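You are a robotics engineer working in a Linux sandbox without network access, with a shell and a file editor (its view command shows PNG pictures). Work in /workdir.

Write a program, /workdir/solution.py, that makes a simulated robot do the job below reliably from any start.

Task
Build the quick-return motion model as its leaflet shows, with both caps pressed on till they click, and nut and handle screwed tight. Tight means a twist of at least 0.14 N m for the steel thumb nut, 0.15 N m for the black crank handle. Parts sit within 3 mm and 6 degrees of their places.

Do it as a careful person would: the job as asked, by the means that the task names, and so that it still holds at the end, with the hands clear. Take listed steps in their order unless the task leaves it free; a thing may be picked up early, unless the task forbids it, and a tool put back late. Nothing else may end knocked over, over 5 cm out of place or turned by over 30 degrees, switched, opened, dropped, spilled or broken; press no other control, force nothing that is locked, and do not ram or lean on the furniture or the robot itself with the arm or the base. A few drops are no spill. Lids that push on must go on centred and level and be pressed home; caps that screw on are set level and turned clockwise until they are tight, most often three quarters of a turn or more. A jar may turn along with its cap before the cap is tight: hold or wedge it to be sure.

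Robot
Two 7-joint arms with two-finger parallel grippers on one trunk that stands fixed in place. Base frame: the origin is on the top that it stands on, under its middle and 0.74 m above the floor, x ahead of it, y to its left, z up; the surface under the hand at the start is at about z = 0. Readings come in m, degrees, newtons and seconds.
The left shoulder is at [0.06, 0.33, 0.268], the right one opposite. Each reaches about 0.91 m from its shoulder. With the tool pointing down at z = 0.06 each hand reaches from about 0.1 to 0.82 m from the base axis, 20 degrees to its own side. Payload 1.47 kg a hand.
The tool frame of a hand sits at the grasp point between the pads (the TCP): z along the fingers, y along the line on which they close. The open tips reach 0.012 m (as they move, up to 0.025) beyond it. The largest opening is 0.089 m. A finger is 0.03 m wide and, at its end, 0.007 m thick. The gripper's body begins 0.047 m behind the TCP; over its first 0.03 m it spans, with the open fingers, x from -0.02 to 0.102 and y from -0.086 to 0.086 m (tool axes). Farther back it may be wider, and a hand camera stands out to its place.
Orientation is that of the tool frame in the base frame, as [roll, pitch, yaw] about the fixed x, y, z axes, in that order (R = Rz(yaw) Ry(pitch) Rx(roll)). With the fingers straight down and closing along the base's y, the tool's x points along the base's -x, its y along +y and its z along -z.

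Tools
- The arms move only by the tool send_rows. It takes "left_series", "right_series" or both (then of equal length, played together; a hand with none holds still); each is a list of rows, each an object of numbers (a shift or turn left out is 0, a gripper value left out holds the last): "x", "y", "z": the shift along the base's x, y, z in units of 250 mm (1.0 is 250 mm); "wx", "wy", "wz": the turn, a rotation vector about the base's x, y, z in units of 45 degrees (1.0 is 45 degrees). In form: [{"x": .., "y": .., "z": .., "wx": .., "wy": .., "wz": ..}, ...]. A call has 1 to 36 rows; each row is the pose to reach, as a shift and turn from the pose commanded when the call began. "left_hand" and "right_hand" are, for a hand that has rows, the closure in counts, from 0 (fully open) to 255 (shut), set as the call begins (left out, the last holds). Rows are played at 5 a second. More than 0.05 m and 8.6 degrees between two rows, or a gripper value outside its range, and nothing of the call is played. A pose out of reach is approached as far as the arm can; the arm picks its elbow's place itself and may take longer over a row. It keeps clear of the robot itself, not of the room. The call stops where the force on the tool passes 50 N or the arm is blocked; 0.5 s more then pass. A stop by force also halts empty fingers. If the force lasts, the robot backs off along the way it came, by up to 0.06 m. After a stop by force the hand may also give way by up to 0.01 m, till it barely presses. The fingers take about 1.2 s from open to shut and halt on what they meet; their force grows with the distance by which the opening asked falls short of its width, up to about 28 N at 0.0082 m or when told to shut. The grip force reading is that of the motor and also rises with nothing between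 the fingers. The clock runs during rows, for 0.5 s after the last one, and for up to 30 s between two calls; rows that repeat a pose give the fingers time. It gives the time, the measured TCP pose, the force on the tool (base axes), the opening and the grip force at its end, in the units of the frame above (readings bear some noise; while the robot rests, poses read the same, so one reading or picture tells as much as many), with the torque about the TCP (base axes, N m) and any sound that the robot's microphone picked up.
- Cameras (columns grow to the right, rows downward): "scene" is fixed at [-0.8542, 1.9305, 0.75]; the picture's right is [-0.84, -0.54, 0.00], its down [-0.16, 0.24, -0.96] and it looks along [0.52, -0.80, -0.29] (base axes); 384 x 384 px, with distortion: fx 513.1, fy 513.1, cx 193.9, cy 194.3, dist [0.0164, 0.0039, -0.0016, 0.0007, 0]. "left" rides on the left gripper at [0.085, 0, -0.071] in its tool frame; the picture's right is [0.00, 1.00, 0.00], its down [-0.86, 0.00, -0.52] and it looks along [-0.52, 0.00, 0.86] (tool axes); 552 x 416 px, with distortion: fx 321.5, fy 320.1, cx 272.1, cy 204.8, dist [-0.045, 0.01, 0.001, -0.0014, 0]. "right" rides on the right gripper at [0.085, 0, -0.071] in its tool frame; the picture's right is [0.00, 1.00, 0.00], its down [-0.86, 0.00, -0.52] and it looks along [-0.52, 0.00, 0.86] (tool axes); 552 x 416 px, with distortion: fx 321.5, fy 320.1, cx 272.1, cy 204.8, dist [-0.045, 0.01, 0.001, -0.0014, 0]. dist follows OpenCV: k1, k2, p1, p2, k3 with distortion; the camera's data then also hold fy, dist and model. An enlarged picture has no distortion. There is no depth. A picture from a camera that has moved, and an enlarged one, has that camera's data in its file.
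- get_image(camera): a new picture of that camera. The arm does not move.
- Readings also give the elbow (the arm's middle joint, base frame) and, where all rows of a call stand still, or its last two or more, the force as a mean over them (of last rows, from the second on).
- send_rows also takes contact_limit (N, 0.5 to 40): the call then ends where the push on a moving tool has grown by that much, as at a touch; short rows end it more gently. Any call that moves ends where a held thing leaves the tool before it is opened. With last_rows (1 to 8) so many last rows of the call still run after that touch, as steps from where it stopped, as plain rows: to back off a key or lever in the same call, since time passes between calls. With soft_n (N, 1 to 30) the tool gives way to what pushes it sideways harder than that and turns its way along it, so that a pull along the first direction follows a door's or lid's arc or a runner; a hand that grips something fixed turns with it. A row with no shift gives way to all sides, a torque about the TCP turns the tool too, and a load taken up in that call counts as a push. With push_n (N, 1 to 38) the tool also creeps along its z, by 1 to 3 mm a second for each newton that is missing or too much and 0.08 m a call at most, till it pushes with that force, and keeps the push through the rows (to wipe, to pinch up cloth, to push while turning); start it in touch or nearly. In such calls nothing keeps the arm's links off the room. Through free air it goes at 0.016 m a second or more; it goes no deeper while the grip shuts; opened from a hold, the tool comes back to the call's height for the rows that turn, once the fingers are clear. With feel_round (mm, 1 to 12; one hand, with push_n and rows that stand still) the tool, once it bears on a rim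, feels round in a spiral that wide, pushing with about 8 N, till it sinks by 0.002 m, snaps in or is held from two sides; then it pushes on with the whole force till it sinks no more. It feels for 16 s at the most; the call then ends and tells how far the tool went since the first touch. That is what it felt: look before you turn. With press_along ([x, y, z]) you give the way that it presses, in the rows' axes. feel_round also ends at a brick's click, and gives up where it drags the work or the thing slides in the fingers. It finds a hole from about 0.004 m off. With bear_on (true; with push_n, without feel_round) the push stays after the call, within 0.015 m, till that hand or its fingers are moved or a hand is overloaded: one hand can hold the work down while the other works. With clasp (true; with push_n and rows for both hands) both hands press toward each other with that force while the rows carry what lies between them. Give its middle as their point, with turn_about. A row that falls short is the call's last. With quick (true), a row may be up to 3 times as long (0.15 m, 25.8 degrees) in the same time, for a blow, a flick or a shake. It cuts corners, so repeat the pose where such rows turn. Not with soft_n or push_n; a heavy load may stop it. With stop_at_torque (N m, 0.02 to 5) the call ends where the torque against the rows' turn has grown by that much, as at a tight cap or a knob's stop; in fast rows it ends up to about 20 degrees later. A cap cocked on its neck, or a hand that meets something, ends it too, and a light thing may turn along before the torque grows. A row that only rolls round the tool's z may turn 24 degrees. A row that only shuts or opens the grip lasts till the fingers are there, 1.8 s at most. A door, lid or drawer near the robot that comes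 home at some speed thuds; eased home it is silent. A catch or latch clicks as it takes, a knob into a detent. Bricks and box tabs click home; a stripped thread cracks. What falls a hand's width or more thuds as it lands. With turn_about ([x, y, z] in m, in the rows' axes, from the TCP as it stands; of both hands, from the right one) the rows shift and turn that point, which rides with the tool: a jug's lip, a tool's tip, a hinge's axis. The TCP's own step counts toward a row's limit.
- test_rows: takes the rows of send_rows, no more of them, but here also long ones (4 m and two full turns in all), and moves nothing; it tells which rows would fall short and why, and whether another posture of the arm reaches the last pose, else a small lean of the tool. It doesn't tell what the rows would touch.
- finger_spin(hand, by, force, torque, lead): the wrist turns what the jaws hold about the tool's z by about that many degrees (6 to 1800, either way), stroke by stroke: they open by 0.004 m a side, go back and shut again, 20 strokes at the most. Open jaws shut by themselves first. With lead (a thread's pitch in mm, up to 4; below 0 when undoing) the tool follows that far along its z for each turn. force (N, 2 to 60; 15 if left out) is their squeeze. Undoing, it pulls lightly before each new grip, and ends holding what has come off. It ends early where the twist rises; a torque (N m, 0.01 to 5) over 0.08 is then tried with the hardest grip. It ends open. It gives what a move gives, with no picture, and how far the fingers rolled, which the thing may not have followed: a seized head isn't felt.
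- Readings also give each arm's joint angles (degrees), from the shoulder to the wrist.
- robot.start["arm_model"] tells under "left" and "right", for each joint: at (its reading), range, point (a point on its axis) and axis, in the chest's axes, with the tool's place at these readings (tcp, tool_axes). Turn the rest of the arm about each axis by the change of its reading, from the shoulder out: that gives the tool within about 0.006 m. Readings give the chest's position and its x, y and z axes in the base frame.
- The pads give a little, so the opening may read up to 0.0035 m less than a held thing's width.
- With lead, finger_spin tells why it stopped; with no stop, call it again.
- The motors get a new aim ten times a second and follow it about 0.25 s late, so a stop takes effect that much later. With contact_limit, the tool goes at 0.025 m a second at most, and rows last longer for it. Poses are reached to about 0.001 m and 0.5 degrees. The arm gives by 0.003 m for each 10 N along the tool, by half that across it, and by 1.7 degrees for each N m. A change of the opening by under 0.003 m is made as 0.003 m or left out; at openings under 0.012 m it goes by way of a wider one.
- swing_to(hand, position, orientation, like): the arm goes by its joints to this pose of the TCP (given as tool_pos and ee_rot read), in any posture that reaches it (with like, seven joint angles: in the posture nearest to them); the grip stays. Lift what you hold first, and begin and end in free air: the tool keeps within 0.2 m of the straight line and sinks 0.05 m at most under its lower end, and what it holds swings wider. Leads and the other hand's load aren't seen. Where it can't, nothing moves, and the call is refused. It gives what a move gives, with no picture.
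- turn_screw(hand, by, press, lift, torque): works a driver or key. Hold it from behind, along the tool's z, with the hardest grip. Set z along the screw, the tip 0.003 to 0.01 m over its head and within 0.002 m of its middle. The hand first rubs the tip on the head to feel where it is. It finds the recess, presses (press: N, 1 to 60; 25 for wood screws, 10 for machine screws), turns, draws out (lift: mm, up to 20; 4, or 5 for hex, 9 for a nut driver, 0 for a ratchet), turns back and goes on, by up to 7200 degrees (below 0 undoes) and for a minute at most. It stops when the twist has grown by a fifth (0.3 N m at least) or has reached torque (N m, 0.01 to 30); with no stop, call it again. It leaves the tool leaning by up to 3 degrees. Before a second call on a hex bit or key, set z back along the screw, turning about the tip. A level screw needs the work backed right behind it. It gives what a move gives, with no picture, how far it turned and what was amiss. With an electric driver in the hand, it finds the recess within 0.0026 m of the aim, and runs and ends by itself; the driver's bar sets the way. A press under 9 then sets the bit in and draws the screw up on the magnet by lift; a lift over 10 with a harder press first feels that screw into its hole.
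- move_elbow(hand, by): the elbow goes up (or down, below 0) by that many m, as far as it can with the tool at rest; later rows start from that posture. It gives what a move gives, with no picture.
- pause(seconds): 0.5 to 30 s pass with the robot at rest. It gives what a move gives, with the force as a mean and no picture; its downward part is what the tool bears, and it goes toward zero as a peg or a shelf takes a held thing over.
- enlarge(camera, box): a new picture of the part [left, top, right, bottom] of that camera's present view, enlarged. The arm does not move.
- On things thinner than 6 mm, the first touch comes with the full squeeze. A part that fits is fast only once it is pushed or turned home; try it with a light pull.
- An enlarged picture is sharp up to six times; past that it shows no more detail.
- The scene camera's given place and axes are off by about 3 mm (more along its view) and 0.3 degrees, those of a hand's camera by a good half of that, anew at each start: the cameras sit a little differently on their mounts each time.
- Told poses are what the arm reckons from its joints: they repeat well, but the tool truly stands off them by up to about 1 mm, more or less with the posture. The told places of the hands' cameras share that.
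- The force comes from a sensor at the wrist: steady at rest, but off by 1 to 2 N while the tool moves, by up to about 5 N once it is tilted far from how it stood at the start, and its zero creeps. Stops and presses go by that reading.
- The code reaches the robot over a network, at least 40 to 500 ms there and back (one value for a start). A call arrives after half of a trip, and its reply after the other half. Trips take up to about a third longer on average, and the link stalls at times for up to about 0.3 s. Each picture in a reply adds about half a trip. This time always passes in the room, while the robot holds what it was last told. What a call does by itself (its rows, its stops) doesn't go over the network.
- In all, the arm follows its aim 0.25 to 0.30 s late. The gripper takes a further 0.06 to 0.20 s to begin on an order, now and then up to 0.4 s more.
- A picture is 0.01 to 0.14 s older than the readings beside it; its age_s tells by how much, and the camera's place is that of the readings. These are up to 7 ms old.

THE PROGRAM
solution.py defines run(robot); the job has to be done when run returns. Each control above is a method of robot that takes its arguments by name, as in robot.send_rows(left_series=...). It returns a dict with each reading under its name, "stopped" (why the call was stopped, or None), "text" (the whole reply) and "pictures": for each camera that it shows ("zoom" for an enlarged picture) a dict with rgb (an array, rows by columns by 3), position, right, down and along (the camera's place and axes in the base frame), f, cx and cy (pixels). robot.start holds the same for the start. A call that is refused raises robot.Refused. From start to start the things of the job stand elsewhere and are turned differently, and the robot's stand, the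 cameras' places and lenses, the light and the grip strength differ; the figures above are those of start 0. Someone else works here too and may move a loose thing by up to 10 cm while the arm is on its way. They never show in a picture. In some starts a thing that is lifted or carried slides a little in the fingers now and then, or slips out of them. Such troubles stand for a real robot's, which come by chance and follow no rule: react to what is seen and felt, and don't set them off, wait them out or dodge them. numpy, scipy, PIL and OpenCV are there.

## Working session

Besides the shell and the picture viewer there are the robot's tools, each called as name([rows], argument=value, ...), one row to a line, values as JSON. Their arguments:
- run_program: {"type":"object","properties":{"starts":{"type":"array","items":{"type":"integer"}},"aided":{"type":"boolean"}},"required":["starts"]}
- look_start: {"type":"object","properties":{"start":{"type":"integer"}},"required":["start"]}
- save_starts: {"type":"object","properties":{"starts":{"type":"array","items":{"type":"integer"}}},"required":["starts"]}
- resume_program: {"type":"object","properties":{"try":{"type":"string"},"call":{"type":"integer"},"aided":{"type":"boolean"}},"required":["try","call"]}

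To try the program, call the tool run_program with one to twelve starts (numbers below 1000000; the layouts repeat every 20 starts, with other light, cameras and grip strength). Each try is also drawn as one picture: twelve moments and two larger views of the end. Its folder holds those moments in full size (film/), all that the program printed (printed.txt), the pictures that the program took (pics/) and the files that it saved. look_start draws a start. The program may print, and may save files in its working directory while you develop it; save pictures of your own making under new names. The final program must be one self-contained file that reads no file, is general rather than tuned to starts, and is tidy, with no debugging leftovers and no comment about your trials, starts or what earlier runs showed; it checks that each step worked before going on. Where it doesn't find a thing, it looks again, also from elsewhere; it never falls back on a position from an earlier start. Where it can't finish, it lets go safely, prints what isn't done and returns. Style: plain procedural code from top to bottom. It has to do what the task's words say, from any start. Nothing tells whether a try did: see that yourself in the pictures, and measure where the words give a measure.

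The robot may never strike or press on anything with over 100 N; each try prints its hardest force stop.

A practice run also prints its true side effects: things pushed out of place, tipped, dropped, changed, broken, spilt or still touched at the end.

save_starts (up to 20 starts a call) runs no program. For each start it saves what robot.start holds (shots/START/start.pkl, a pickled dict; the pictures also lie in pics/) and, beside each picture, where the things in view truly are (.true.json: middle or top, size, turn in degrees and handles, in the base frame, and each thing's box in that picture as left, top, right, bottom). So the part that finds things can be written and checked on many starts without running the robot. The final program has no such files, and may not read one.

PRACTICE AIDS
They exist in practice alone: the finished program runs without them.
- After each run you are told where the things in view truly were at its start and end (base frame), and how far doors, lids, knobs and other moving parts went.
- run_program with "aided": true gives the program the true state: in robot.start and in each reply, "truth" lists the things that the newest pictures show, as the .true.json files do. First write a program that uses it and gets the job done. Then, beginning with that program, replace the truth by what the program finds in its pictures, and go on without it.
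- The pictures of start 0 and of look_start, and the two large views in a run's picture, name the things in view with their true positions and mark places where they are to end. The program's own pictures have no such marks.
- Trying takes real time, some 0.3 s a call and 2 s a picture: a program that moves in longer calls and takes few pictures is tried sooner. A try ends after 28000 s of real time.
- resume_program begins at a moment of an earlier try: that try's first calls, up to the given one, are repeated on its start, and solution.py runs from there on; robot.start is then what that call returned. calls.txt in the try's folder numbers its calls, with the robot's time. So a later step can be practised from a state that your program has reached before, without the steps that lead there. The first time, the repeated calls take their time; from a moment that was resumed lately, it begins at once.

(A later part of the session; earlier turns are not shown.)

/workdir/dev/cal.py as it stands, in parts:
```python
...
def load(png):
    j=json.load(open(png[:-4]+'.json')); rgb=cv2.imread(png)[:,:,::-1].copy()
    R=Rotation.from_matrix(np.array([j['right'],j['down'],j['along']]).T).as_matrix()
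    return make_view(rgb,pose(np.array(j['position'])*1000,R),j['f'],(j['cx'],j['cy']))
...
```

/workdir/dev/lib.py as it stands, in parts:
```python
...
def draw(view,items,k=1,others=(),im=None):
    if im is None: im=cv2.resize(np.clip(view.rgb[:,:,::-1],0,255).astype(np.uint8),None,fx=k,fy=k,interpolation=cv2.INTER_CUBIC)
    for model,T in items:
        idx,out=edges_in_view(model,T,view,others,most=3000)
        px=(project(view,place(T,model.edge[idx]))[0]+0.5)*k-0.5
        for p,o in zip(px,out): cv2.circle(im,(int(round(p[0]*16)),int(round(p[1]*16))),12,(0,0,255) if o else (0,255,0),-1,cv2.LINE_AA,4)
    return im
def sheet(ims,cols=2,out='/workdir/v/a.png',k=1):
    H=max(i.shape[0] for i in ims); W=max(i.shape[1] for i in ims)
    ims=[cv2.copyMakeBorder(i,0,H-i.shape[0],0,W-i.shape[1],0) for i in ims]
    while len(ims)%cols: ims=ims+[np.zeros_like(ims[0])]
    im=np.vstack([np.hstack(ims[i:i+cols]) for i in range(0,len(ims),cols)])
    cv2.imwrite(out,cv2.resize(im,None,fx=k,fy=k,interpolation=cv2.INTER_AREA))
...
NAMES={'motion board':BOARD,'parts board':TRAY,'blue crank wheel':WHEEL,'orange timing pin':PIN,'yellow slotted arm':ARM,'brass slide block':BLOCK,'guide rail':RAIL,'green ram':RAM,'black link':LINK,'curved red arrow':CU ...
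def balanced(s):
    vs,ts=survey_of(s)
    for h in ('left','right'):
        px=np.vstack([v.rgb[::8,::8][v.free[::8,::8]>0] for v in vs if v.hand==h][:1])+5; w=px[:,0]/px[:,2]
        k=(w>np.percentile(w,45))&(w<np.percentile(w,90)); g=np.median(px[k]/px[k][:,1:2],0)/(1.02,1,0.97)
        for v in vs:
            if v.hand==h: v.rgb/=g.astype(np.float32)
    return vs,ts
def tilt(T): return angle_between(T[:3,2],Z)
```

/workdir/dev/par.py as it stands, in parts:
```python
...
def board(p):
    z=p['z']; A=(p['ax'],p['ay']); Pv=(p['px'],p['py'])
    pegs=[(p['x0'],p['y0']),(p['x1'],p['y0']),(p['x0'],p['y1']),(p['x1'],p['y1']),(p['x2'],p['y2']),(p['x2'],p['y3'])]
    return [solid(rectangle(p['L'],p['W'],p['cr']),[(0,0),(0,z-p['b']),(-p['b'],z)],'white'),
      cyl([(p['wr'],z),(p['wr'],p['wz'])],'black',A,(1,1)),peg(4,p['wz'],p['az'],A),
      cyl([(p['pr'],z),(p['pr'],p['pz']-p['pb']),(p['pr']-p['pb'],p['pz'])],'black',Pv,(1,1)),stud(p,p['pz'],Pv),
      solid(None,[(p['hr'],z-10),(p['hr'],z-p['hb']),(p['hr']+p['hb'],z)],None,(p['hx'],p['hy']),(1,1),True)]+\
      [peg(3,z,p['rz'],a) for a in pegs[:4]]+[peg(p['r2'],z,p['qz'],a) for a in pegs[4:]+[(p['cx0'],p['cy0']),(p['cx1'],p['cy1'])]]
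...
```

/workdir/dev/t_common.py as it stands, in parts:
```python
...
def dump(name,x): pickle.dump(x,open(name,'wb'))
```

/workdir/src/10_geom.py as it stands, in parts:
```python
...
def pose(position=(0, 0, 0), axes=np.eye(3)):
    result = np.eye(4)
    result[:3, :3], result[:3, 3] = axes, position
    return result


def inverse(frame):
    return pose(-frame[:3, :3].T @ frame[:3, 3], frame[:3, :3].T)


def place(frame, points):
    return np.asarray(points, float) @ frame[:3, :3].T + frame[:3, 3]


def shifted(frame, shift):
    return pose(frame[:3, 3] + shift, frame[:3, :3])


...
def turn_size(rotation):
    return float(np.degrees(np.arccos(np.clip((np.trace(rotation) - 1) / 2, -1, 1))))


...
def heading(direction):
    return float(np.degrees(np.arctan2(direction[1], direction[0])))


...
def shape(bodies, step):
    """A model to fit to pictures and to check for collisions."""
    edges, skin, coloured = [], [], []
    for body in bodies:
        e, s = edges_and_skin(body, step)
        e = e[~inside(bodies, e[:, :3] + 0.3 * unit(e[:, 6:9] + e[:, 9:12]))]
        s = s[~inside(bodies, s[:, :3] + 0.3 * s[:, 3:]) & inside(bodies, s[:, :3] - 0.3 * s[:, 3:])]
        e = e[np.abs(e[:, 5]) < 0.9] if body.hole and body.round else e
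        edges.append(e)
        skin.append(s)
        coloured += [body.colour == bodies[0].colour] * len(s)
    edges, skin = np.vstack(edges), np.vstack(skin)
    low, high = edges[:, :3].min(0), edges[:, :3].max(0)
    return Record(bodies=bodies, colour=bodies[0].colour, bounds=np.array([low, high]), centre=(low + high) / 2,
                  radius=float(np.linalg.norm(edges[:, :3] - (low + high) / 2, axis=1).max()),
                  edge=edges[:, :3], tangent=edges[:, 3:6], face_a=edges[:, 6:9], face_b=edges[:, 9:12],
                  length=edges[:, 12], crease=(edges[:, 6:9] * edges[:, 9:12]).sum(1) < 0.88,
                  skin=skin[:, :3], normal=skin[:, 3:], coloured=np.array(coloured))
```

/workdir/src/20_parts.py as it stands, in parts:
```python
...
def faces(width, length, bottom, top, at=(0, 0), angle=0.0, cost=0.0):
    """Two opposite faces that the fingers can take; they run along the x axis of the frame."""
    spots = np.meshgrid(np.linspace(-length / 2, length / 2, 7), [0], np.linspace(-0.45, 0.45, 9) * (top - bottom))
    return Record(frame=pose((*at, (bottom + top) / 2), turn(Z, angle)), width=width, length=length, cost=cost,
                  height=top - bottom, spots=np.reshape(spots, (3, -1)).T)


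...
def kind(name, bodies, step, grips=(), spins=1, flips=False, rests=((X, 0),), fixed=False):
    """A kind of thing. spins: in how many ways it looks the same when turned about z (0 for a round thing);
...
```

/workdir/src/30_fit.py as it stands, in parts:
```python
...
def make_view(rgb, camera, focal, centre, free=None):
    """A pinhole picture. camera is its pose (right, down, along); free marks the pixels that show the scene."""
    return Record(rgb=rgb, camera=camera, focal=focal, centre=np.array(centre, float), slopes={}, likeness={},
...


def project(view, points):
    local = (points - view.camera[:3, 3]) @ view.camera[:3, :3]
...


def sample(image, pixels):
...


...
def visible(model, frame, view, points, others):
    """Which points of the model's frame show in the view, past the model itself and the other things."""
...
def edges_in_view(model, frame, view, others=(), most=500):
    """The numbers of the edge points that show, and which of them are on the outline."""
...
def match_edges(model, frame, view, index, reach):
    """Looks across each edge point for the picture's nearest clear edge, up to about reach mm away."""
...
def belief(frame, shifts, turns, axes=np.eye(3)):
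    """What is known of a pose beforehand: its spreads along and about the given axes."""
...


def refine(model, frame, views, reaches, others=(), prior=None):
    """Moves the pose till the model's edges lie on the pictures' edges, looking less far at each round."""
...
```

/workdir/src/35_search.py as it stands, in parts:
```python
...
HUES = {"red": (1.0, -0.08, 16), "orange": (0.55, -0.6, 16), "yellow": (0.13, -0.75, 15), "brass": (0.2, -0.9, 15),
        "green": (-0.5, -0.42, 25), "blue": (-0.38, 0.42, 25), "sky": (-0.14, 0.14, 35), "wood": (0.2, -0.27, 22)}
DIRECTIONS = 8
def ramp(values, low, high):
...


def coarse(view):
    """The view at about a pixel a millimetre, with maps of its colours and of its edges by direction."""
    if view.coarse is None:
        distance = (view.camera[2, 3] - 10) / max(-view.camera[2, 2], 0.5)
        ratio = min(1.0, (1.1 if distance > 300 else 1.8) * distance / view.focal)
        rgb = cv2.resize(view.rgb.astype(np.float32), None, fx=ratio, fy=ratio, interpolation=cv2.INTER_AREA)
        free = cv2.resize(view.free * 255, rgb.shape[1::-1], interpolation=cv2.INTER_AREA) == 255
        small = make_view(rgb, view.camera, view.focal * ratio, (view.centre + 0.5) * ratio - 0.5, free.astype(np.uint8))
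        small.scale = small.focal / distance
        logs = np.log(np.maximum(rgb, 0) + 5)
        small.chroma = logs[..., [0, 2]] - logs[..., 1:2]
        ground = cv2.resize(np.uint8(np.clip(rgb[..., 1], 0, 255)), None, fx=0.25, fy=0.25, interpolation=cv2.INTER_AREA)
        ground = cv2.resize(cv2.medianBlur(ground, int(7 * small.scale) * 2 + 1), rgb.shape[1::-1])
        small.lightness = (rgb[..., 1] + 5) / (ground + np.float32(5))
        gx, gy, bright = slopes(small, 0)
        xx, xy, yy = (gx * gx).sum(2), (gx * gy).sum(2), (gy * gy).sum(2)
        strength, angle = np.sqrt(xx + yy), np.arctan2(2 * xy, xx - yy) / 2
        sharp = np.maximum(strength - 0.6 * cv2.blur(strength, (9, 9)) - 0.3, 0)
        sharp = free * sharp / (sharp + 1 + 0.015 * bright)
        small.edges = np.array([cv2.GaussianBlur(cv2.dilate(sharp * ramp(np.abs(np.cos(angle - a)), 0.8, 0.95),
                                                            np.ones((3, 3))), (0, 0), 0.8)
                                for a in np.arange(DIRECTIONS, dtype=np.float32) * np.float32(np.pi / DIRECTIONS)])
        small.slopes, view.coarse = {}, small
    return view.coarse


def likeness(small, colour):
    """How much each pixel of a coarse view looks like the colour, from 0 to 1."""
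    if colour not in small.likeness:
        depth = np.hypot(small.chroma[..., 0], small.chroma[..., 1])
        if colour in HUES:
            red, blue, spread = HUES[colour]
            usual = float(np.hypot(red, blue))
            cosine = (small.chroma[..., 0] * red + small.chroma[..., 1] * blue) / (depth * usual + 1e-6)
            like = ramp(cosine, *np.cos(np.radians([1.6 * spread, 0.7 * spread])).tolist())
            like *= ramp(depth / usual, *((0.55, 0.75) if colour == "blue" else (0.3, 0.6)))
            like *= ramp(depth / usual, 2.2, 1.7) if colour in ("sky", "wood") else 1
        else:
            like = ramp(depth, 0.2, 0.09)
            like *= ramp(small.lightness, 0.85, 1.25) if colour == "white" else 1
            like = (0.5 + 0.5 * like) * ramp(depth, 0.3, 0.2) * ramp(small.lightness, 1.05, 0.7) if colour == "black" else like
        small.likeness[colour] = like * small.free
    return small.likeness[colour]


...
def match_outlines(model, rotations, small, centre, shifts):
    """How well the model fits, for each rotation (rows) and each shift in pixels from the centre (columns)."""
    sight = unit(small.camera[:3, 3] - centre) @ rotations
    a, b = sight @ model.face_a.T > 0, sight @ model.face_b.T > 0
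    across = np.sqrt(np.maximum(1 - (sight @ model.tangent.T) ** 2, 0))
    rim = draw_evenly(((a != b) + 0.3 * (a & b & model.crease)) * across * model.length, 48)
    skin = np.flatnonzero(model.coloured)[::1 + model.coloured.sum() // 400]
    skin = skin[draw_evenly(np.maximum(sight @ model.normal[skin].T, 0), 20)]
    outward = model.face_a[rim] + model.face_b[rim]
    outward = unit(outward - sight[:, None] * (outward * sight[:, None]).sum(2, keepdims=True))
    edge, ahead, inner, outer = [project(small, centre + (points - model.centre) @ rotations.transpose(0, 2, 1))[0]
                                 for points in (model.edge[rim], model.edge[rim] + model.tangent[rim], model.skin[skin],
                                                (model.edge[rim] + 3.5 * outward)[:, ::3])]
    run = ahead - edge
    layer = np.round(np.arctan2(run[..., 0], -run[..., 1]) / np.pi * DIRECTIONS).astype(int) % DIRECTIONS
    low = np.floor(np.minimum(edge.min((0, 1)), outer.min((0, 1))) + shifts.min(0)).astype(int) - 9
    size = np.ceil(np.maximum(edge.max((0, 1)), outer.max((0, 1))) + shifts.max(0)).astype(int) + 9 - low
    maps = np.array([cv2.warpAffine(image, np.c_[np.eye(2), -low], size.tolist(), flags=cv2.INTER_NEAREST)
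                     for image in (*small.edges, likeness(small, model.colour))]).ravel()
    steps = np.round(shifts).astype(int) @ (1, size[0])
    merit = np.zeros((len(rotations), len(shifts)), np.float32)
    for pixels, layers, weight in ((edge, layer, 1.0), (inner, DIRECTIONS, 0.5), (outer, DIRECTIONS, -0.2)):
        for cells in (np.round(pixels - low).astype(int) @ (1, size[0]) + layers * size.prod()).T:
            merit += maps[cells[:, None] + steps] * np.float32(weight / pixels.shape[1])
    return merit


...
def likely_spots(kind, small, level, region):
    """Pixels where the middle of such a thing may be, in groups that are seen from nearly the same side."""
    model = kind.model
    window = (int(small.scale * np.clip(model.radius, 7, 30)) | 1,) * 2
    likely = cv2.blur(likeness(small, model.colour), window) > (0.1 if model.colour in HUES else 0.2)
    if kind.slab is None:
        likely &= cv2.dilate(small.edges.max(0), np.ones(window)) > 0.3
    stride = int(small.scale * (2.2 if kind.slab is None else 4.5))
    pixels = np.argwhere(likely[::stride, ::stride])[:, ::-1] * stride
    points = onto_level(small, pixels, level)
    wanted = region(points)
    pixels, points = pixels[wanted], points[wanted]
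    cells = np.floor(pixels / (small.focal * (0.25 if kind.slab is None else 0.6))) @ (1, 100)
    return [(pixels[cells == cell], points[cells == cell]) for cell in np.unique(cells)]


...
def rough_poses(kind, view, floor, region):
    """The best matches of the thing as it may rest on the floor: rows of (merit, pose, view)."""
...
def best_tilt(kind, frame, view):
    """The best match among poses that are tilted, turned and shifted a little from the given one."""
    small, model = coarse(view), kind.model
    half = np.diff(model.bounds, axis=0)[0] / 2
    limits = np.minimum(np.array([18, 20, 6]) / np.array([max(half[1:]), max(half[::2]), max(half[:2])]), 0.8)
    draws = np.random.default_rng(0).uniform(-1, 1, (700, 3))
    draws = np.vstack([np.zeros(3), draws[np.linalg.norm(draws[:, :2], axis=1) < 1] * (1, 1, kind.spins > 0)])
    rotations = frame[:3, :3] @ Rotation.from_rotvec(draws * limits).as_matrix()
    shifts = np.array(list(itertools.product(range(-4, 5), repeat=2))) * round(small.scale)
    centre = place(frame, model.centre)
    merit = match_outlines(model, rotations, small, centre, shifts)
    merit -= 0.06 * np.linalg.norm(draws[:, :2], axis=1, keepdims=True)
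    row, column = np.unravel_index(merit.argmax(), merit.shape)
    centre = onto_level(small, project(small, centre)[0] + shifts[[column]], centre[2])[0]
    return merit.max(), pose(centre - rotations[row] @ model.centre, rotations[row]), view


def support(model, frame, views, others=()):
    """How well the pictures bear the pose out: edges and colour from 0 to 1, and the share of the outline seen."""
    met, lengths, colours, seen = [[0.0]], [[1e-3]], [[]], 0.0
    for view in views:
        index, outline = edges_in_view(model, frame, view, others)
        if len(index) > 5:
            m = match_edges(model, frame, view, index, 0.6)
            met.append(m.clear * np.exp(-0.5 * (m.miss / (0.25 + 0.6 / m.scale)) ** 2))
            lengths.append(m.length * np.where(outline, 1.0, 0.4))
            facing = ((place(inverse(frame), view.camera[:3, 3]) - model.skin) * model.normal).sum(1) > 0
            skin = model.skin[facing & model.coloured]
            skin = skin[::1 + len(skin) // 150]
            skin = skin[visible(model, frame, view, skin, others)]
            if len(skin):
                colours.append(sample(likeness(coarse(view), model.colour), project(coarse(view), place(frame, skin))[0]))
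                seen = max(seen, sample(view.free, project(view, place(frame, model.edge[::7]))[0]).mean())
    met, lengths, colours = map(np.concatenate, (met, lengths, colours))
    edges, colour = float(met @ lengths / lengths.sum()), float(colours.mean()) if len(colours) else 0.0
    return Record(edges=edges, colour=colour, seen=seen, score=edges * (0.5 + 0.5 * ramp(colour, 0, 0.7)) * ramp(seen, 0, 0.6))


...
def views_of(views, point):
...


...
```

```bash
cd /workdir; python3 - <<'E'
s=open('src/35_search.py').read()
a=s.index('def support(')
s=s[:a]+'''def cover_of(small, points, grow):
    """The pixels of a coarse view on which the points fall, with the gaps between them closed."""
    cover = np.zeros(small.free.shape, np.uint8)
    pixels = np.round(project(small, points)[0]).astype(int)
    pixels = pixels[((pixels >= 0) & (pixels < cover.shape[::-1])).all(1)]
    cover[pixels[:, 1], pixels[:, 0]] = 1
    return cv2.dilate(cover, np.ones((int(2 * grow * small.scale) | 1,) * 2)) > 0


def explain(views, thing):
    """Takes a thing that has been found out of the maps in which the others are sought."""
    model, flat = thing.kind.model, thing.kind.slab is not None
    points = np.vstack([model.edge, model.skin[model.skin[:, 2] > (thing.kind.slab[1, 2] + 0.1 if flat else -1)]])
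    for small in map(coarse, views):
        cover = cover_of(small, place(thing.pose, points), 1.6)
        small.edges[:, cover] //= 3
        small.open[cover] = 0
        small.likeness.clear()


def support(model, frame, views, others=()):
    """How well the pictures bear the pose out, from 0 to 1: by edges all round, by colour and by clean faces."""
    total, weights, colours, clutter, seen = 0.0, 1e-3, [[]], [[0.0]], 0.0
    for view in views:
        index, outline = edges_in_view(model, frame, view, others)
        if len(index) < 6:
            continue
        small, m = coarse(view), match_edges(model, frame, view, index, 0.6)
        rim = project(small, m.points)[0]
        met = m.clear * np.exp(-0.5 * (m.miss / (0.25 + 0.6 / m.scale)) ** 2) * (0.4 + 0.6 * sample(small.open, rim))
        lengths = m.length * np.where(outline, 1.0, 0.4)
        outward = (model.face_a[index] + model.face_b[index]) @ frame[:3, :3].T
        out = m.direction * np.sign((m.direction * outward).sum(1, keepdims=True)) @ view.camera[:3, :3]
        sector = (np.arctan2(out[:, 1], out[:, 0]) / np.pi * 4 + 4).astype(int) % 8
        shares = lengths / (np.bincount(sector, lengths)[sector] + 3) ** 0.65
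        total, weights = total + met @ shares, weights + shares.sum()
        facing = ((place(inverse(frame), view.camera[:3, 3]) - model.skin) * model.normal).sum(1) > 0
        skin = np.flatnonzero(facing & model.coloured)
        skin = skin[::1 + len(skin) // 200]
        skin = skin[visible(model, frame, view, model.skin[skin], others)]
        if len(skin):
            pixels = project(small, place(frame, model.skin[skin]))[0]
            colours.append(sample(likeness(small, model.colour), pixels) / 255)
            plain = (np.abs(model.normal[skin, 2]) > 0.9) & (cKDTree(rim).query(pixels)[0] > 2.2)
            clutter.append(sample(small.sharp, pixels)[plain] / 255)
            seen = max(seen, sample(view.free, project(view, place(frame, model.edge[::7]))[0]).mean())
    colours = np.concatenate(colours)
    fit = Record(edges=total / weights, colour=colours.mean() if len(colours) else 0.0, seen=seen,
                 clutter=np.concatenate(clutter).mean())
    fit.score = fit.edges * (0.4 + 0.6 * ramp(fit.colour, 0, 0.6)) * (1 - fit.clutter) * ramp(seen, 0, 0.6)
    return fit


def same_pose(kind, a, b, distance, angle):
    if np.linalg.norm(place(a, kind.model.centre) - place(b, kind.model.centre)) > distance:
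        return False
    return min(turn_size((a @ alike)[:3, :3] @ b[:3, :3].T) for alike in kind.alike) < angle


def floor_under(things, points):
    """The height of the table or of the board under each point."""
    heights = np.zeros(len(points))
    for thing in things:
        if thing.kind.slab is not None:
            over = (np.abs(place(inverse(thing.pose), points)[:, :2]) < thing.kind.slab[1, :2] - 1).all(1)
            heights[over] = thing.kind.slab[1, 2]
    return heights


def height_over_floor(things, kind, frame):
    points = place(frame, kind.cloud)
    return (points[:, 2] - floor_under(things, points)).min()


def dropped(things, kind, frame, view):
    """The pose moved along the line of sight till the thing touches the table or a board."""
    sight = place(frame, kind.model.centre) - view.camera[:3, 3]
    for _ in range(2):
        frame = shifted(frame, -sight / sight[2] * height_over_floor(things, kind, frame))
    return frame


def fitted(things, kind, frame, view, views, lean):
    """A rough pose from one view, fitted to all the views and scored; lean is how much it may tilt."""
    frame = dropped(things, kind, frame, view)
    frame = refine(kind.model, frame, [view], (3, 1.5), prior=belief(frame, (9, 9, 3), (lean, lean, 20)))
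    frame = refine(kind.model, frame, views, (4, 2, 1, 0.7),
                   prior=belief(dropped(things, kind, frame, view), (9, 9, 1 if kind.fixed else 4), (lean, lean, 20)))
    fit = support(kind.model, frame, views)
    height = height_over_floor(things, kind, frame)
    fit.score *= ramp(height, -12, -2.5) * (0.7 + 0.3 * ramp(height, 20, 11)) * (0.93 if lean > 1 else 1)
    fit.score *= 0.93 if frame[2, 2] < 0 and not kind.flips else 1
    return Record(kind=kind, pose=frame, fit=fit, placed=False)


def candidates(things, kind, views, region, count):
    """Poses of such a thing that the pictures suggest, fitted and scored, best first."""
    floor = 0 if kind.slab is not None else TRAY_TOP
    rough = sorted([row for view in views for row in rough_poses(kind, view, floor, region)], key=lambda row: -row[0])
    kept = []
    for row in rough:
        if row[0] > 0.6 * rough[0][0] and len(kept) < count and \\
                not any(same_pose(kind, row[1], other[1], max(10, kind.model.radius / 3), 40) for other in kept):
            kept.append(row)
    found = []
    for merit, frame, view in kept:
        near = [other for other in views if sample(other.free, project(other, place(frame, kind.cloud[::50]))[0]).any()]
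        found.append(fitted(things, kind, frame, view, near, 0.3))
        if not kind.fixed:
            better, frame = best_tilt(kind, frame, view)
            if better > 0.8 * rough[0][0]:
                found.append(fitted(things, kind, frame, view, near, 20))
    return sorted(found, key=lambda thing: -thing.fit.score)


'''
s=s.replace("""        small.edges = np.array([cv2.GaussianBlur(cv2.dilate(sharp * ramp(np.abs(np.cos(angle - a)), 0.8, 0.95),
                                                            np.ones((3, 3))), (0, 0), 0.8)
                                for a in np.arange(DIRECTIONS, dtype=np.float32) * np.float32(np.pi / DIRECTIONS)])
        small.slopes, view.coarse = {}, small
""","""        layers = [np.uint8(255 * sharp * ramp(np.abs(np.cos(angle - np.pi * i / DIRECTIONS)), 0.8, 0.95))
                  for i in range(DIRECTIONS)]
        small.edges = np.array([cv2.GaussianBlur(cv2.dilate(layer, np.ones((3, 3))), (0, 0), 0.8) for layer in layers])
        small.sharp, small.open, small.slopes, small.rgb = np.uint8(255 * sharp), small.free.copy(), None, None
        view.coarse = small
""")
s=s.replace("small.likeness[colour] = like * small.free","small.likeness[colour] = np.uint8(255 * like * small.open)").replace("from 0 to 1.\"\"\"\n    if colour not in","from 0 to 255.\"\"\"\n    if colour not in")
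s=s.replace("np.float32(weight / pixels.shape[1])","np.float32(weight / 255 / pixels.shape[1])")
s=s.replace("> (0.1 if model.colour in HUES else 0.2)","> (25 if model.colour in HUES else 50)").replace("np.ones(window)) > 0.3","np.ones(window)) > 75")
open('src/35_search.py','w').write(s)
E
cat > dev/d3.py <<'E'
exec(open('/workdir/dev/lib.py').read())
ORDER=[BOARD,TRAY,TRAY,WHEEL,ARM,RAM,DOUBLE_ARROW,CURVED_ARROW,PIN,BLOCK,LINK,RAIL,RAIL,HANDLE,CAP,CAP,NUT,HOLDER,REST,REST,REST,REST]
RN={id(k):n for n,k in NAMES.items()}
for s in map(int,sys.argv[1:]):
    vs,ts=balanced(s); things=[]; t0=time.time(); line=[]; out=[]; prev=None
    for k in ORDER:
        region=lambda p:(p[:,0]>120)&(p[:,0]<560)&(floor_under(things,p)<12)
        if k is not prev: c=candidates(things,k,vs,region,3 if k is BOARD else 8)
        prev=k
        if not c: line.append(k.name+':none'); continue
        f=c[0]; p=place(f.pose,k.model.centre)
        c=[g for g in c if np.linalg.norm(place(g.pose,k.model.centre)-p)>(200 if k is TRAY else 13)]
        if k.fixed and f.fit.score<0.25: line.append('-'); continue
        things.append(f); explain(vs,f)
        tr=[t for t in ts if NAMES.get(t['name']) is k]; line.append('%s %.2f/%.2f'%(k.name.split()[-1][:4],f.fit.score,c[0].fit.score if c else 0))
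        if tr:
            t=min(tr,key=lambda t:np.linalg.norm(np.array(t['centre'])*1000-p)); e=p-np.array(t['centre'])*1000; a=tilt(f.pose); b=t['tilt']
            if k.flips: a,b=min(a,180-a),min(b,180-b)
            if k is TRAY: e[2]=p[2]-4
            if np.linalg.norm(e[:2])>(7 if k is CURVED_ARROW else 3) or abs(e[2])>4 or abs(a-b)>8: out.append('   !! %s at %s err %s tilt %.0f/%d e%.2f c%.2f cl%.2f'%(k.name,p.round(),e.round(1),a,b,f.fit.edges,f.fit.colour,f.fit.clutter))
    print(s,'%.0fs'%(time.time()-t0),' '.join(line)); [print(o) for o in out]
    pickle.dump([(t.kind.name,t.pose,t.fit.score) for t in things],open(f'data/found{s}.pkl','wb'))
E
export OMP_NUM_THREADS=1; (python3 dev/d3.py 20 21 22 23 24 > /tmp/a.txt & python3 dev/d3.py 25 26 27 28 29 > /tmp/b.txt; wait); cat /tmp/a.txt /tmp/b.txt
```

```text
Traceback (most recent call last):
  File "/workdir/dev/d3.py", line 8, in <module>
    if k is not prev: c=candidates(things,k,vs,region,3 if k is BOARD else 8)
                        ~~~~~~~~~~^^^^^^^^^^^^^^^^^^^^^^^^^^^^^^^^^^^^^^^^^^^
  File "/workdir/src/35_search.py", line 264, in candidates
    better, frame = best_tilt(kind, frame, view)
    ^^^^^^^^^^^^^
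ValueError: too many values to unpack (expected 2)
Traceback (most recent call last):
  File "/workdir/dev/d3.py", line 8, in <module>
    if k is not prev: c=candidates(things,k,vs,region,3 if k is BOARD else 8)
                        ~~~~~~~~~~^^^^^^^^^^^^^^^^^^^^^^^^^^^^^^^^^^^^^^^^^^^
  File "/workdir/src/35_search.py", line 264, in candidates
    better, frame = best_tilt(kind, frame, view)
    ^^^^^^^^^^^^^
ValueError: too many values to unpack (expected 2)
```

```bash
cd /workdir; sed -i 's/rotations\[row\] @ model.centre, rotations\[row\]), view$/rotations[row] @ model.centre, rotations[row])/' src/35_search.py; cat > dev/all3.sh <<'E'
export OMP_NUM_THREADS=1 OPENBLAS_NUM_THREADS=1; cd /workdir; n=$#; a=(${@:1:n/2}); b=(${@:n/2+1})
(python3 dev/d3.py ${a[@]} > /tmp/a.txt & python3 dev/d3.py ${b[@]} > /tmp/b.txt; wait); cat /tmp/a.txt /tmp/b.txt
E
bash dev/all3.sh 20 21 22 23 24 25 26 27 28 29
```

```text
20 15s boar 0.47/0.19 boar 0.66/0.46 boar 0.46/0.00 whee 0.61/0.00 arm 0.47/0.28 ram 0.14/0.06 arro 0.77/0.00 arro 0.67/0.42 pin 0.66/0.19 bloc 0.52/0.20 link 0.60/0.15 rail 0.44/0.24 rail 0.24/0.23 hand 0.60/0.14 cap 0.72/0.28 cap 0.28/0.24 nut 0.58/0.39 hold 0.57/0.00 rest 0.54/0.17 - wooden rest:none wooden rest:none
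   !! ram at [556.  45.  28.] err [340.1 218.5  -2.3] tilt 85/0 e0.36 c0.02 cl0.02
   !! slide block at [299. 511.  17.] err [1.2 1.1 7.2] tilt 40/38 e0.56 c0.61 cl0.00
   !! guide rail at [ 461. -252.   11.] err [ 1.6  3.7 -4. ] tilt 89/0 e0.47 c0.88 cl0.00
   !! guide rail at [540.  84.  14.] err [209.5 270.2  -0.8] tilt 88/0 e0.26 c0.90 cl0.05
   !! push cap at [318. 570.   7.] err [-0.7  0.5  0.1] tilt 8/0 e0.77 c0.83 cl0.00
21 15s boar 0.49/0.13 boar 0.62/0.48 boar 0.48/0.00 whee 0.57/0.20 arm 0.46/0.23 ram 0.51/0.00 arro 0.72/0.00 arro 0.52/0.27 pin 0.55/0.18 bloc 0.61/0.00 link 0.57/0.21 rail 0.65/0.36 rail 0.36/0.29 hand 0.64/0.24 cap 0.43/0.24 cap 0.24/0.00 nut 0.37/0.23 hold 0.55/0.00 rest 0.43/0.38 rest 0.38/0.10 - -
   !! curved arrow at [ 257. -188.   10.] err [ 0.2  0.9 -4.1] tilt 0/0 e0.73 c0.87 cl0.01
   !! slide block at [291. 290.  20.] err [1.3 0.2 7.4] tilt 11/0 e0.65 c0.75 cl0.00
   !! guide rail at [ 482. -373.   31.] err [-4.7  1.6 24.6] tilt 23/90 e0.39 c1.00 cl0.02
   !! push cap at [429. 361.  24.] err [-48.9 -32.1   8.5] tilt 33/0 e0.34 c0.86 cl0.24
   !! thumb nut at [552.  54.   9.] err [ 123.5 -306.5   -6.3] tilt 85/0 e0.40 c0.74 cl0.00
22 15s boar 0.36/0.14 boar 0.57/0.39 boar 0.39/0.00 whee 0.62/0.00 arm 0.52/0.22 ram 0.46/0.23 arro 0.70/0.09 arro 0.75/0.43 pin 0.68/0.19 bloc 0.41/0.15 link 0.28/0.19 rail 0.62/0.57 rail 0.57/0.27 hand 0.63/0.15 cap 0.42/0.25 cap 0.25/0.25 nut 0.55/0.27 hold 0.73/0.00 rest 0.41/0.36 rest 0.36/0.13 - -
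   !! link at [ 266. -382.   20.] err [10.1  0.1 -1.1] tilt 11/0 e0.32 c0.72 cl0.08
   !! push cap at [479. 198.  17.] err [ 0.7 -0.1  1.6] tilt 78/0 e0.29 c0.52 cl0.00
   !! thumb nut at [225. 356.  11.] err [-0.9 -0.4 -4.2] tilt 0/0 e0.64 c0.74 cl0.00
23 15s boar 0.49/0.15 boar 0.65/0.43 boar 0.43/0.00 whee 0.54/0.00 arm 0.45/0.45 ram 0.53/0.29 arro 0.13/0.12 arro 0.14/0.14 pin 0.68/0.15 bloc 0.52/0.00 link 0.61/0.19 rail 0.49/0.23 rail 0.23/0.22 hand 0.44/0.16 cap 0.54/0.46 cap 0.46/0.20 nut 0.31/0.25 hold 0.74/0.00 rest 0.37/0.00 wooden rest:none wooden rest:none wooden rest:none
   !! slotted arm at [276. 451.  11.] err [ -2.1   3.4 -14.1] tilt 160/21 e0.56 c0.90 cl0.08
   !! double arrow at [ 451. -229.   11.] err [191.2 163.2  -1.2] tilt 0/22 e0.16 c0.59 cl0.14
   !! curved arrow at [563. 739.   6.] err [120.4 977.2  -8.2] tilt 180/0 e0.17 c0.58 cl0.06
   !! guide rail at [535. 118.  13.] err [253.2 271.2  -2.1] tilt 0/0 e0.25 c0.98 cl0.07
   !! thumb nut at [557.  76.  13.] err [  32.9 -230.6    3.1] tilt 72/42 e0.33 c0.70 cl0.00
24 16s boar 0.46/0.15 boar 0.51/0.36 boar 0.36/0.00 whee 0.53/0.11 arm 0.47/0.39 ram 0.46/0.20 arro 0.12/0.09 arro 0.15/0.14 pin 0.68/0.25 bloc 0.63/0.14 link 0.60/0.15 rail 0.59/0.28 rail 0.28/0.19 hand 0.52/0.13 cap 0.66/0.65 cap 0.65/0.22 nut 0.57/0.23 hold 0.74/0.00 rest 0.35/0.19 - - -
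   !! double arrow at [ 390. -354.   14.] err [ 85.  142.    1.9] tilt 0/16 e0.16 c0.52 cl0.17
   !! curved arrow at [560. 641.   7.] err [181.4 991.9  -6.8] tilt 178/0 e0.19 c0.72 cl0.08
   !! guide rail at [ 248. -400.   15.] err [-18.    0.9  -0.1] tilt 0/0 e0.32 c0.65 cl0.13
25 15s boar 0.48/0.17 boar 0.54/0.32 boar 0.32/0.00 whee 0.61/0.00 arm 0.53/0.00 ram 0.55/0.33 arro 0.61/0.06 arro 0.59/0.31 pin 0.59/0.26 bloc 0.44/0.14 link 0.59/0.22 rail 0.61/0.36 rail 0.36/0.22 hand 0.60/0.16 cap 0.56/0.51 cap 0.51/0.24 nut 0.60/0.28 hold 0.73/0.00 rest 0.36/0.18 - - -
   !! guide rail at [ 329. -289.   11.] err [-0.9  0.8 -3.8] tilt 10/0 e0.50 c0.80 cl0.00
26 15s boar 0.38/0.13 boar 0.49/0.44 boar 0.44/0.00 whee 0.48/0.15 arm 0.42/0.40 ram 0.48/0.27 arro 0.64/0.13 arro 0.67/0.38 pin 0.38/0.17 bloc 0.61/0.00 link 0.68/0.15 rail 0.56/0.55 rail 0.55/0.26 hand 0.37/0.13 cap 0.60/0.57 cap 0.57/0.26 nut 0.30/0.20 hold 0.30/0.00 rest 0.44/0.16 - - -
   !! slotted arm at [491. 214.   8.] err [  0.5  -1.  -14.8] tilt 173/7 e0.52 c0.91 cl0.07
   !! slide block at [298. 136.  18.] err [ 2.2 -1.3  5.4] tilt 11/0 e0.66 c0.89 cl0.00
   !! push cap at [240. 163.  16.] err [ 2.7 -1.6  1.3] tilt 0/0 e0.62 c0.57 cl0.00
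27 16s boar 0.46/0.14 boar 0.51/0.40 boar 0.40/0.00 whee 0.56/0.00 arm 0.47/0.24 ram 0.41/0.27 arro 0.61/0.25 arro 0.61/0.35 pin 0.60/0.29 bloc 0.50/0.08 link 0.52/0.14 rail 0.52/0.18 rail 0.18/0.17 hand 0.38/0.16 cap 0.68/0.55 cap 0.55/0.21 nut 0.58/0.20 hold 0.77/0.10 rest 0.41/0.33 rest 0.33/0.20 - -
   !! guide rail at [531.  68.  21.] err [247.2 370.9   5.8] tilt 1/0 e0.25 c0.96 cl0.18
   !! push cap at [461. 395.  16.] err [0.3 0.2 1.1] tilt 13/0 e0.59 c0.81 cl0.00
28 14s boar 0.37/0.07 boar 0.44/0.32 boar 0.32/0.00 whee 0.56/0.00 arm 0.52/0.40 ram 0.45/0.00 arro 0.70/0.07 arro 0.44/0.18 pin 0.64/0.23 bloc 0.49/0.00 link 0.57/0.17 rail 0.60/0.49 rail 0.49/0.27 hand 0.63/0.16 cap 0.47/0.28 cap 0.28/0.18 nut 0.61/0.26 hold 0.71/0.00 - - - -
   !! push cap at [505. 334.  14.] err [-0.2 -0.3 -1.4] tilt 180/0 e0.37 c0.42 cl0.02
29 14s boar 0.44/0.15 boar 0.44/0.39 boar 0.39/0.00 whee 0.60/0.22 arm 0.52/0.20 ram 0.47/0.19 arro 0.63/0.11 arro 0.73/0.44 pin 0.69/0.11 bloc 0.52/0.22 link 0.68/0.21 rail 0.35/0.34 rail 0.34/0.26 hand 0.54/0.14 cap 0.67/0.66 cap 0.66/0.27 nut 0.58/0.27 hold 0.74/0.00 rest 0.54/0.40 rest 0.40/0.08 - -
   !! guide rail at [ 356. -399.   11.] err [ 0.3  2.  -3.9] tilt 90/0 e0.37 c0.59 cl0.00
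```

```bash
cd /workdir; cat > dev/d4.py <<'E'
exec(open('/workdir/dev/lib.py').read())
KINDS={k.name:k for k in list(NAMES.values())+[REST,HOLDER]}
s=int(sys.argv[1]); vs,ts=balanced(s); fs=pickle.load(open(f'data/found{s}.pkl','rb'))
vs=sorted(vs,key=lambda v:-v.y); ims=[]
for v in vs:
    im=draw(v,[(KINDS[n].model,T) for n,T,sc in fs],1); im[v.free==0]//=2; ims.append(im)
sheet(ims,3,k=0.5)
E
python3 dev/d4.py 23
```

```text
(no output)
```

View /workdir/v/a.png

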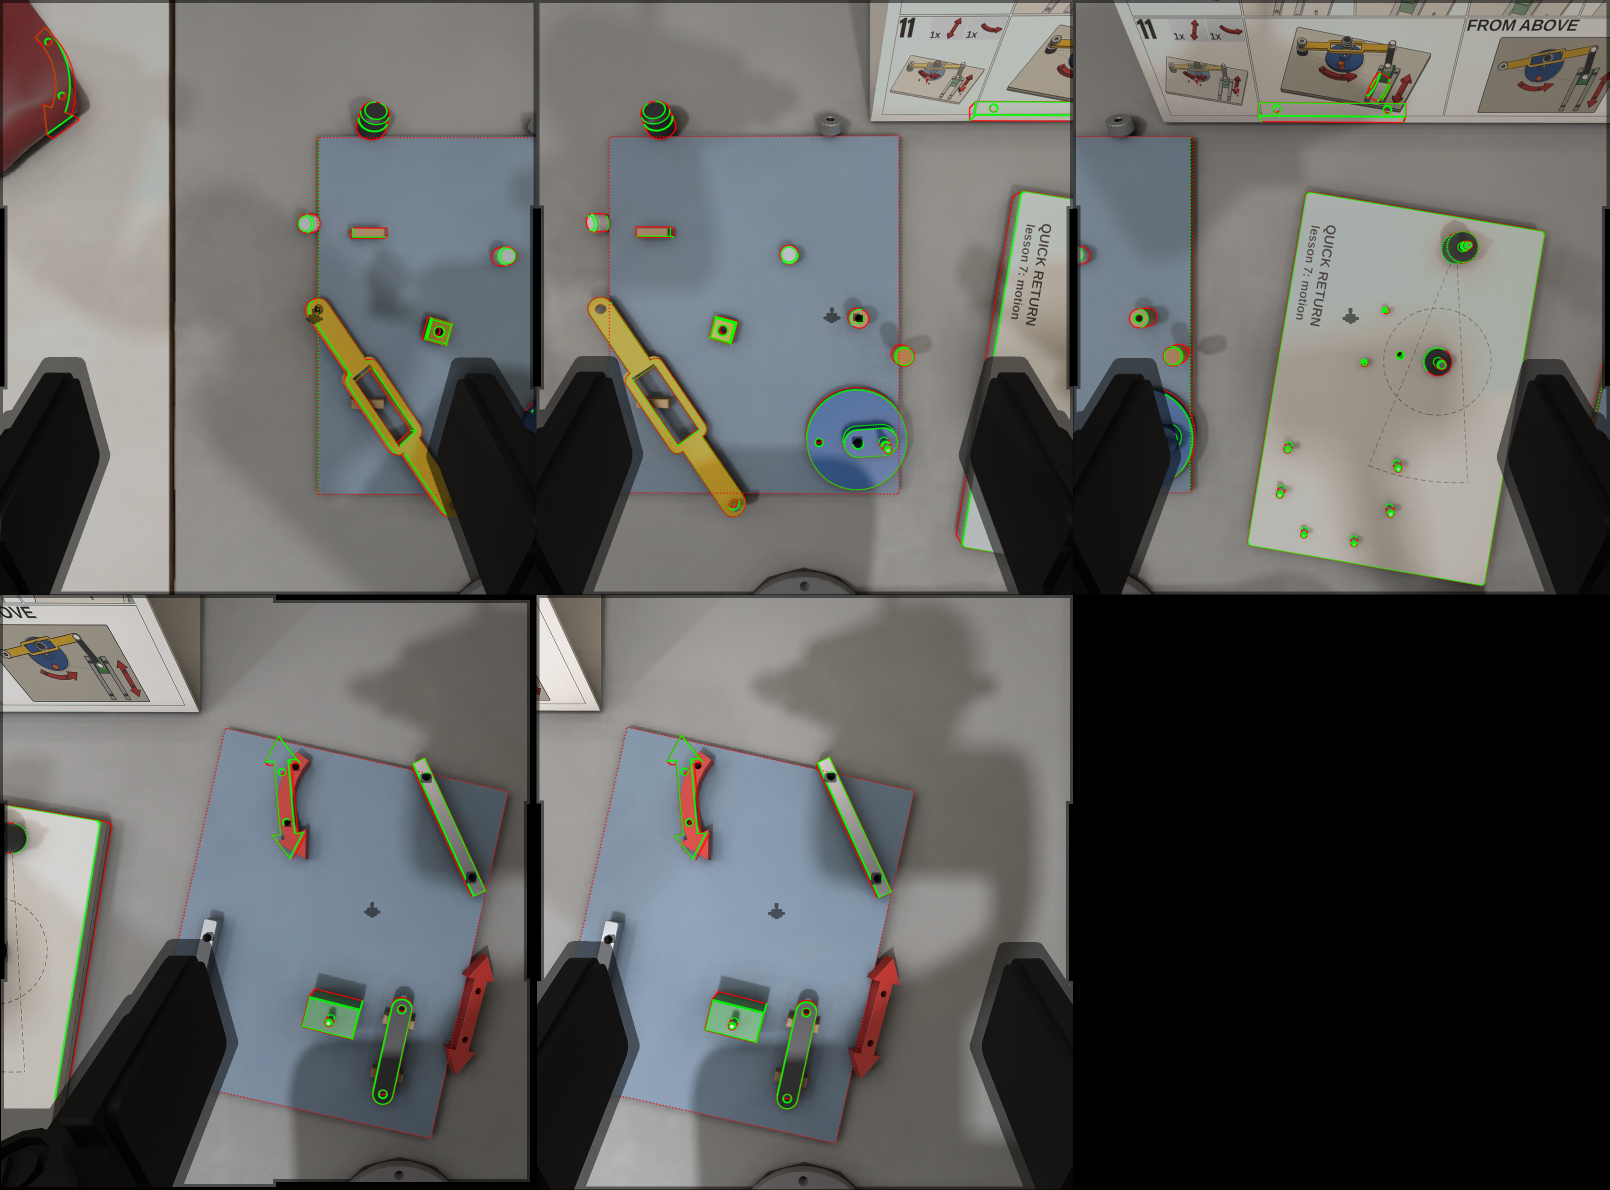

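```bash
cd /workdir; cat > dev/d5.py <<'E'
exec(open('/workdir/dev/lib.py').read())
for s in range(20,40):
    d=pickle.load(open(f'/workdir/data/survey{s}.pkl','rb')); print(s,[(v['y'],int(v['camera'][1,3])) for v in d['views'] if abs(v['y']-v['camera'][1,3])>10],end='; ')
vs,ts=balanced(23); region=lambda p:(p[:,0]>120)&(p[:,0]<560)
for v in vs:
    r=rough_poses(DOUBLE_ARROW,v,8,region); print(v.y,[(round(float(m),2),T[:3,3].round()) for m,T,_ in sorted(r,key=lambda r:-r[0])[:4]])
for c in candidates([],DOUBLE_ARROW,vs,region,8): print(c.pose[:3,3],tilt(c.pose),c.fit)
E
python3 dev/d5.py; cat runs/013_start23/printed.txt
```

```text
20 [(-110, -329)]; 21 [(-110, -329)]; 22 []; 23 [(-110, -330)]; 24 []; 25 []; 26 []; 27 []; 28 []; 29 []; 30 []; 31 []; 32 [(-110, -329)]; 33 []; 34 []; 35 []; 36 []; 37 []; 38 []; 39 []; -330 [(1.16, array([ 261., -390.,    8.])), (0.79, array([ 450., -229.,    8.])), (0.78, array([ 436., -229.,    8.])), (0.74, array([ 248., -388.,    8.]))]
330 [(0.18, array([558.,  96.,   8.])), (-1.0, array([558., 103.,   8.])), (-1.0, array([558., 103.,   8.]))]
-110 [(1.17, array([ 260., -390.,    8.])), (0.79, array([ 451., -228.,    8.])), (0.78, array([ 273., -394.,    8.])), (0.77, array([ 248., -390.,    8.]))]
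110 [(0.48, array([556.,  60.,   8.])), (0.48, array([560., 103.,   8.])), (0.37, array([545.,  65.,   8.])), (0.37, array([558., -57.,   8.]))]
550 [(0.58, array([510., 760.,   8.])), (0.54, array([528., 744.,   8.])), (0.51, array([559., 753.,   8.])), (0.5, array([530., 758.,   8.]))]
[ 261.03 -388.67    5.8 ] 20.794542130373376 namespace(edges=np.float64(0.7463066468398043), colour=np.float64(0.9745619524405509), seen=np.float64(1.0), clutter=np.float64(0.0015041633091592802), score=np.float64(0.6930211941807489))
[ 257.47 -393.94   -5.97] 0.09900988893568204 namespace(edges=np.float64(0.33519217053764794), colour=np.float64(0.9531194295900177), seen=np.float64(1.0), clutter=np.float64(0.08287350338365435), score=np.float64(0.19385897033197036))
[ 451.62 -228.13    2.33] 0.07663010775645657 namespace(edges=np.float64(0.16599211421507443), colour=np.float64(0.5937337898122212), seen=np.float64(1.0), clutter=np.float64(0.13583646224447224), score=np.float64(0.14254548032092754))
[ 215.55 -381.12   -2.25] 0.027716477573662367 namespace(edges=np.float64(0.0937054826358509), colour=np.float64(0.537075744003185), seen=np.float64(1.0), clutter=np.float64(0.18032274856845393), score=np.float64(0.07197515031112471))
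86  133  119  134  82  35.066734790802
```

```bash
cd /workdir; cat > dev/d5.py <<'E'
exec(open('/workdir/dev/lib.py').read())
KINDS={k.name:k for k in list(NAMES.values())+[REST,HOLDER]}
vs,ts=balanced(23); region=lambda p:(p[:,0]>120)&(p[:,0]<560)
things=[Record(kind=KINDS[n],pose=T) for n,T,sc in pickle.load(open(f'data/found23.pkl','rb'))[:3]]
for t in things: print(t.pose[:3,3])
for c in candidates(things,DOUBLE_ARROW,vs,region,8)[:5]: print(c.pose[:3,3],tilt(c.pose),c.fit,height_over_floor(things,c.kind,c.pose))
for t in things: explain(vs,t)
for c in candidates(things,DOUBLE_ARROW,vs,region,8)[:5]: print(c.pose[:3,3],tilt(c.pose),c.fit,height_over_floor(things,c.kind,c.pose))
E
python3 dev/d5.py
```

```text
[292.08  61.78   0.23]
[ 330.4  -265.64   -1.81]
[356.01 375.17  -1.97]
[ 261.04 -388.67    5.81] 20.793229236380622 namespace(edges=np.float64(0.7462422997473998), colour=np.float64(0.9745619524405509), seen=np.float64(1.0), clutter=np.float64(0.0029146793852676206), score=np.float64(0.6919825357109176)) 0.09267002377095501
[ 262.05 -389.57   15.46] 0.16693972756733902 namespace(edges=np.float64(0.3047588709923107), colour=np.float64(0.9539710833828481), seen=np.float64(1.0), clutter=np.float64(0.15981230098877158), score=np.float64(0.2560546545722893)) 7.356215410361303
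[ 451.16 -228.79    4.78] 0.1347339446258702 namespace(edges=np.float64(0.16360928594784643), colour=np.float64(0.5914617698931424), seen=np.float64(1.0), clutter=np.float64(0.13817271589486857), score=np.float64(0.12796709770967096)) -3.304035372064366
[ 218.79 -379.77    7.09] 0.01541817164518764 namespace(edges=np.float64(0.08981652087336843), colour=np.float64(0.5173086493480641), seen=np.float64(1.0), clutter=np.float64(0.18846991788168257), score=np.float64(0.06686153453271391)) -0.9129524443727419
[ 451.16 -228.79    4.78] 0.1347339446258702 namespace(edges=np.float64(0.16360928594784643), colour=np.float64(0.5914617698931424), seen=np.float64(1.0), clutter=np.float64(0.13817271589486857), score=np.float64(0.12796709770967096)) -3.304035372064366
[ 262.9  -392.36   17.28] 32.843653148088165 namespace(edges=np.float64(0.25419324292866474), colour=np.float64(0.8149185600165992), seen=np.float64(1.0), clutter=np.float64(0.26200206398348813), score=np.float64(0.1172033022463747)) -5.617933046619427
[ 289.42 -398.44    9.84] 0.014743011323323377 namespace(edges=np.float64(0.10721224514800735), colour=np.float64(0.6004747162022703), seen=np.float64(1.0), clutter=np.float64(0.11030993042378243), score=np.float64(0.09538566984515315)) 1.841801163253555
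[ 258.02 -393.59   -4.  ] 0.20239794637470299 namespace(edges=np.float64(0.32338421247199933), colour=np.float64(0.875410972469796), seen=np.float64(1.0), clutter=np.float64(0.08211001214645151), score=np.float64(0.0)) -12.090430343694152
```

```bash
cd /workdir; python3 - <<'E'
s=open('src/35_search.py').read()
s=s.replace('''    model, flat = thing.kind.model, thing.kind.slab is not None
    points = np.vstack([model.edge, model.skin[model.skin[:, 2] > (thing.kind.slab[1, 2] + 0.1 if flat else -1)]])
''','''    points = np.vstack([thing.kind.model.edge, thing.kind.model.skin])
    if thing.kind.slab is not None:
        points = points[points[:, 2] > thing.kind.slab[1, 2] + 0.1]
''').replace("place(thing.pose, points), 1.6)","place(thing.pose, points), 1.2)")
s=s.replace("colours, clutter, seen = 0.0, 1e-3, [[]], [[0.0]], 0.0","colours, stray, whole, seen = 0.0, 1e-3, [[]], 0.0, 1e-3, 0.0")
s=s.replace("""        skin = np.flatnonzero(facing & model.coloured)
        skin = skin[::1 + len(skin) // 200]
""","""        stride = 1 + (facing & model.coloured).sum() // 700
        skin = np.flatnonzero(facing & model.coloured)[::stride]
""")
s=s.replace("""            plain = (np.abs(model.normal[skin, 2]) > 0.9) & (cKDTree(rim).query(pixels)[0] > 2.2)
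            clutter.append(sample(small.sharp, pixels)[plain] / 255)
""","""            plain = (np.abs(model.normal[skin]).max(1) > 0.999) & (cKDTree(rim).query(pixels)[0] > 2.5)
            area = stride * model.step ** 2 * np.abs(model.normal[skin] @ frame[:3, :3].T @ view.camera[:3, 2])
            stray += (plain * area) @ ramp(sample(small.sharp, pixels), 40, 160) * small.scale / 2.5
            whole += lengths.sum()
""")
s=s.replace("clutter=np.concatenate(clutter).mean())","clutter=stray / whole)").replace("* (1 - fit.clutter) *","/ (1 + 2 * fit.clutter) *")
s=s.replace("fit.score *= 0.93 if frame[2, 2] < 0 and not kind.flips else 1","fit.score *= 0.85 if frame[2, 2] < 0 and not kind.flips else 1")
open('src/35_search.py','w').write(s)
s=open('src/10_geom.py').read()
s=s.replace("bounds=np.array([low, high]), centre=(low + high) / 2,","step=step, bounds=np.array([low, high]),\n                  centre=(low + high) / 2,")
open('src/10_geom.py','w').write(s)
E
cat > dev/c6.py <<'E'
exec(open('/workdir/dev/lib.py').read())
KINDS={k.name:k for k in list(NAMES.values())+[REST,HOLDER]}
ims=[]
for s in (25,26,27,29):
    vs,ts=balanced(s); fs=pickle.load(open(f'data/found{s}.pkl','rb'))
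    for n,T,sc in fs:
        if n in('parts board','wooden rest','pin holder'):
            k=KINDS[n]; c=place(T,k.model.centre if n!='parts board' else (130,160,4))
            print(s,n,place(T,k.model.centre),heading(T[:3,0]))
            for v in sorted(views_of(vs,c) if 0 else [v for v in vs if sample(v.free,project(v,c[None])[0])[0]],key=lambda v:abs(v.y-c[1]))[:2]:
                px=project(v,c)[0]; o=np.round(px-50).astype(int); w=make_view(cv2.getRectSubPix(v.rgb,(101,101),tuple(map(float,o+50))),v.camera,v.focal,v.centre-o)
                ims.append(draw(w,[(k.model,T)],2.2))
sheet(ims,7)
E
python3 dev/c6.py
```

```text
25 parts board [ 321.12 -359.89    2.15] 89.0181673103485
25 parts board [356.9  319.64   1.57] 91.74267964684488
25 pin holder [357.78 227.3   18.24] -12.851459864305077
25 wooden rest [426.64 408.01  12.66] 91.85236897561687
26 parts board [ 355.73 -553.95    1.77] 86.36132423150791
26 parts board [357.57 124.37   4.16] 90.05478097281836
26 pin holder [353.62  33.08  16.57] 0.7966052927476163
26 wooden rest [280.87 211.02  11.51] 90.17006103419374
27 parts board [ 356.   -355.35    2.36] 89.96402697232993
27 parts board [316.27 300.     4.3 ] 85.17778406356678
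27 pin holder [307.17 207.5   16.97] -1.499762519764778
27 wooden rest [246.78 394.59  11.15] 85.52544389153445
27 wooden rest [396.58 382.61  13.61] 85.2008636931827
29 parts board [ 357.22 -503.44    2.32] 90.01484575210753
29 parts board [357.69 123.1    6.21] 90.14442828894602
29 pin holder [354.2   32.87  19.15] 1.0942301766145295
29 wooden rest [279.01 213.3   12.23] 89.99113579783631
29 wooden rest [428.84 211.41  11.84] 89.76751572435597
```

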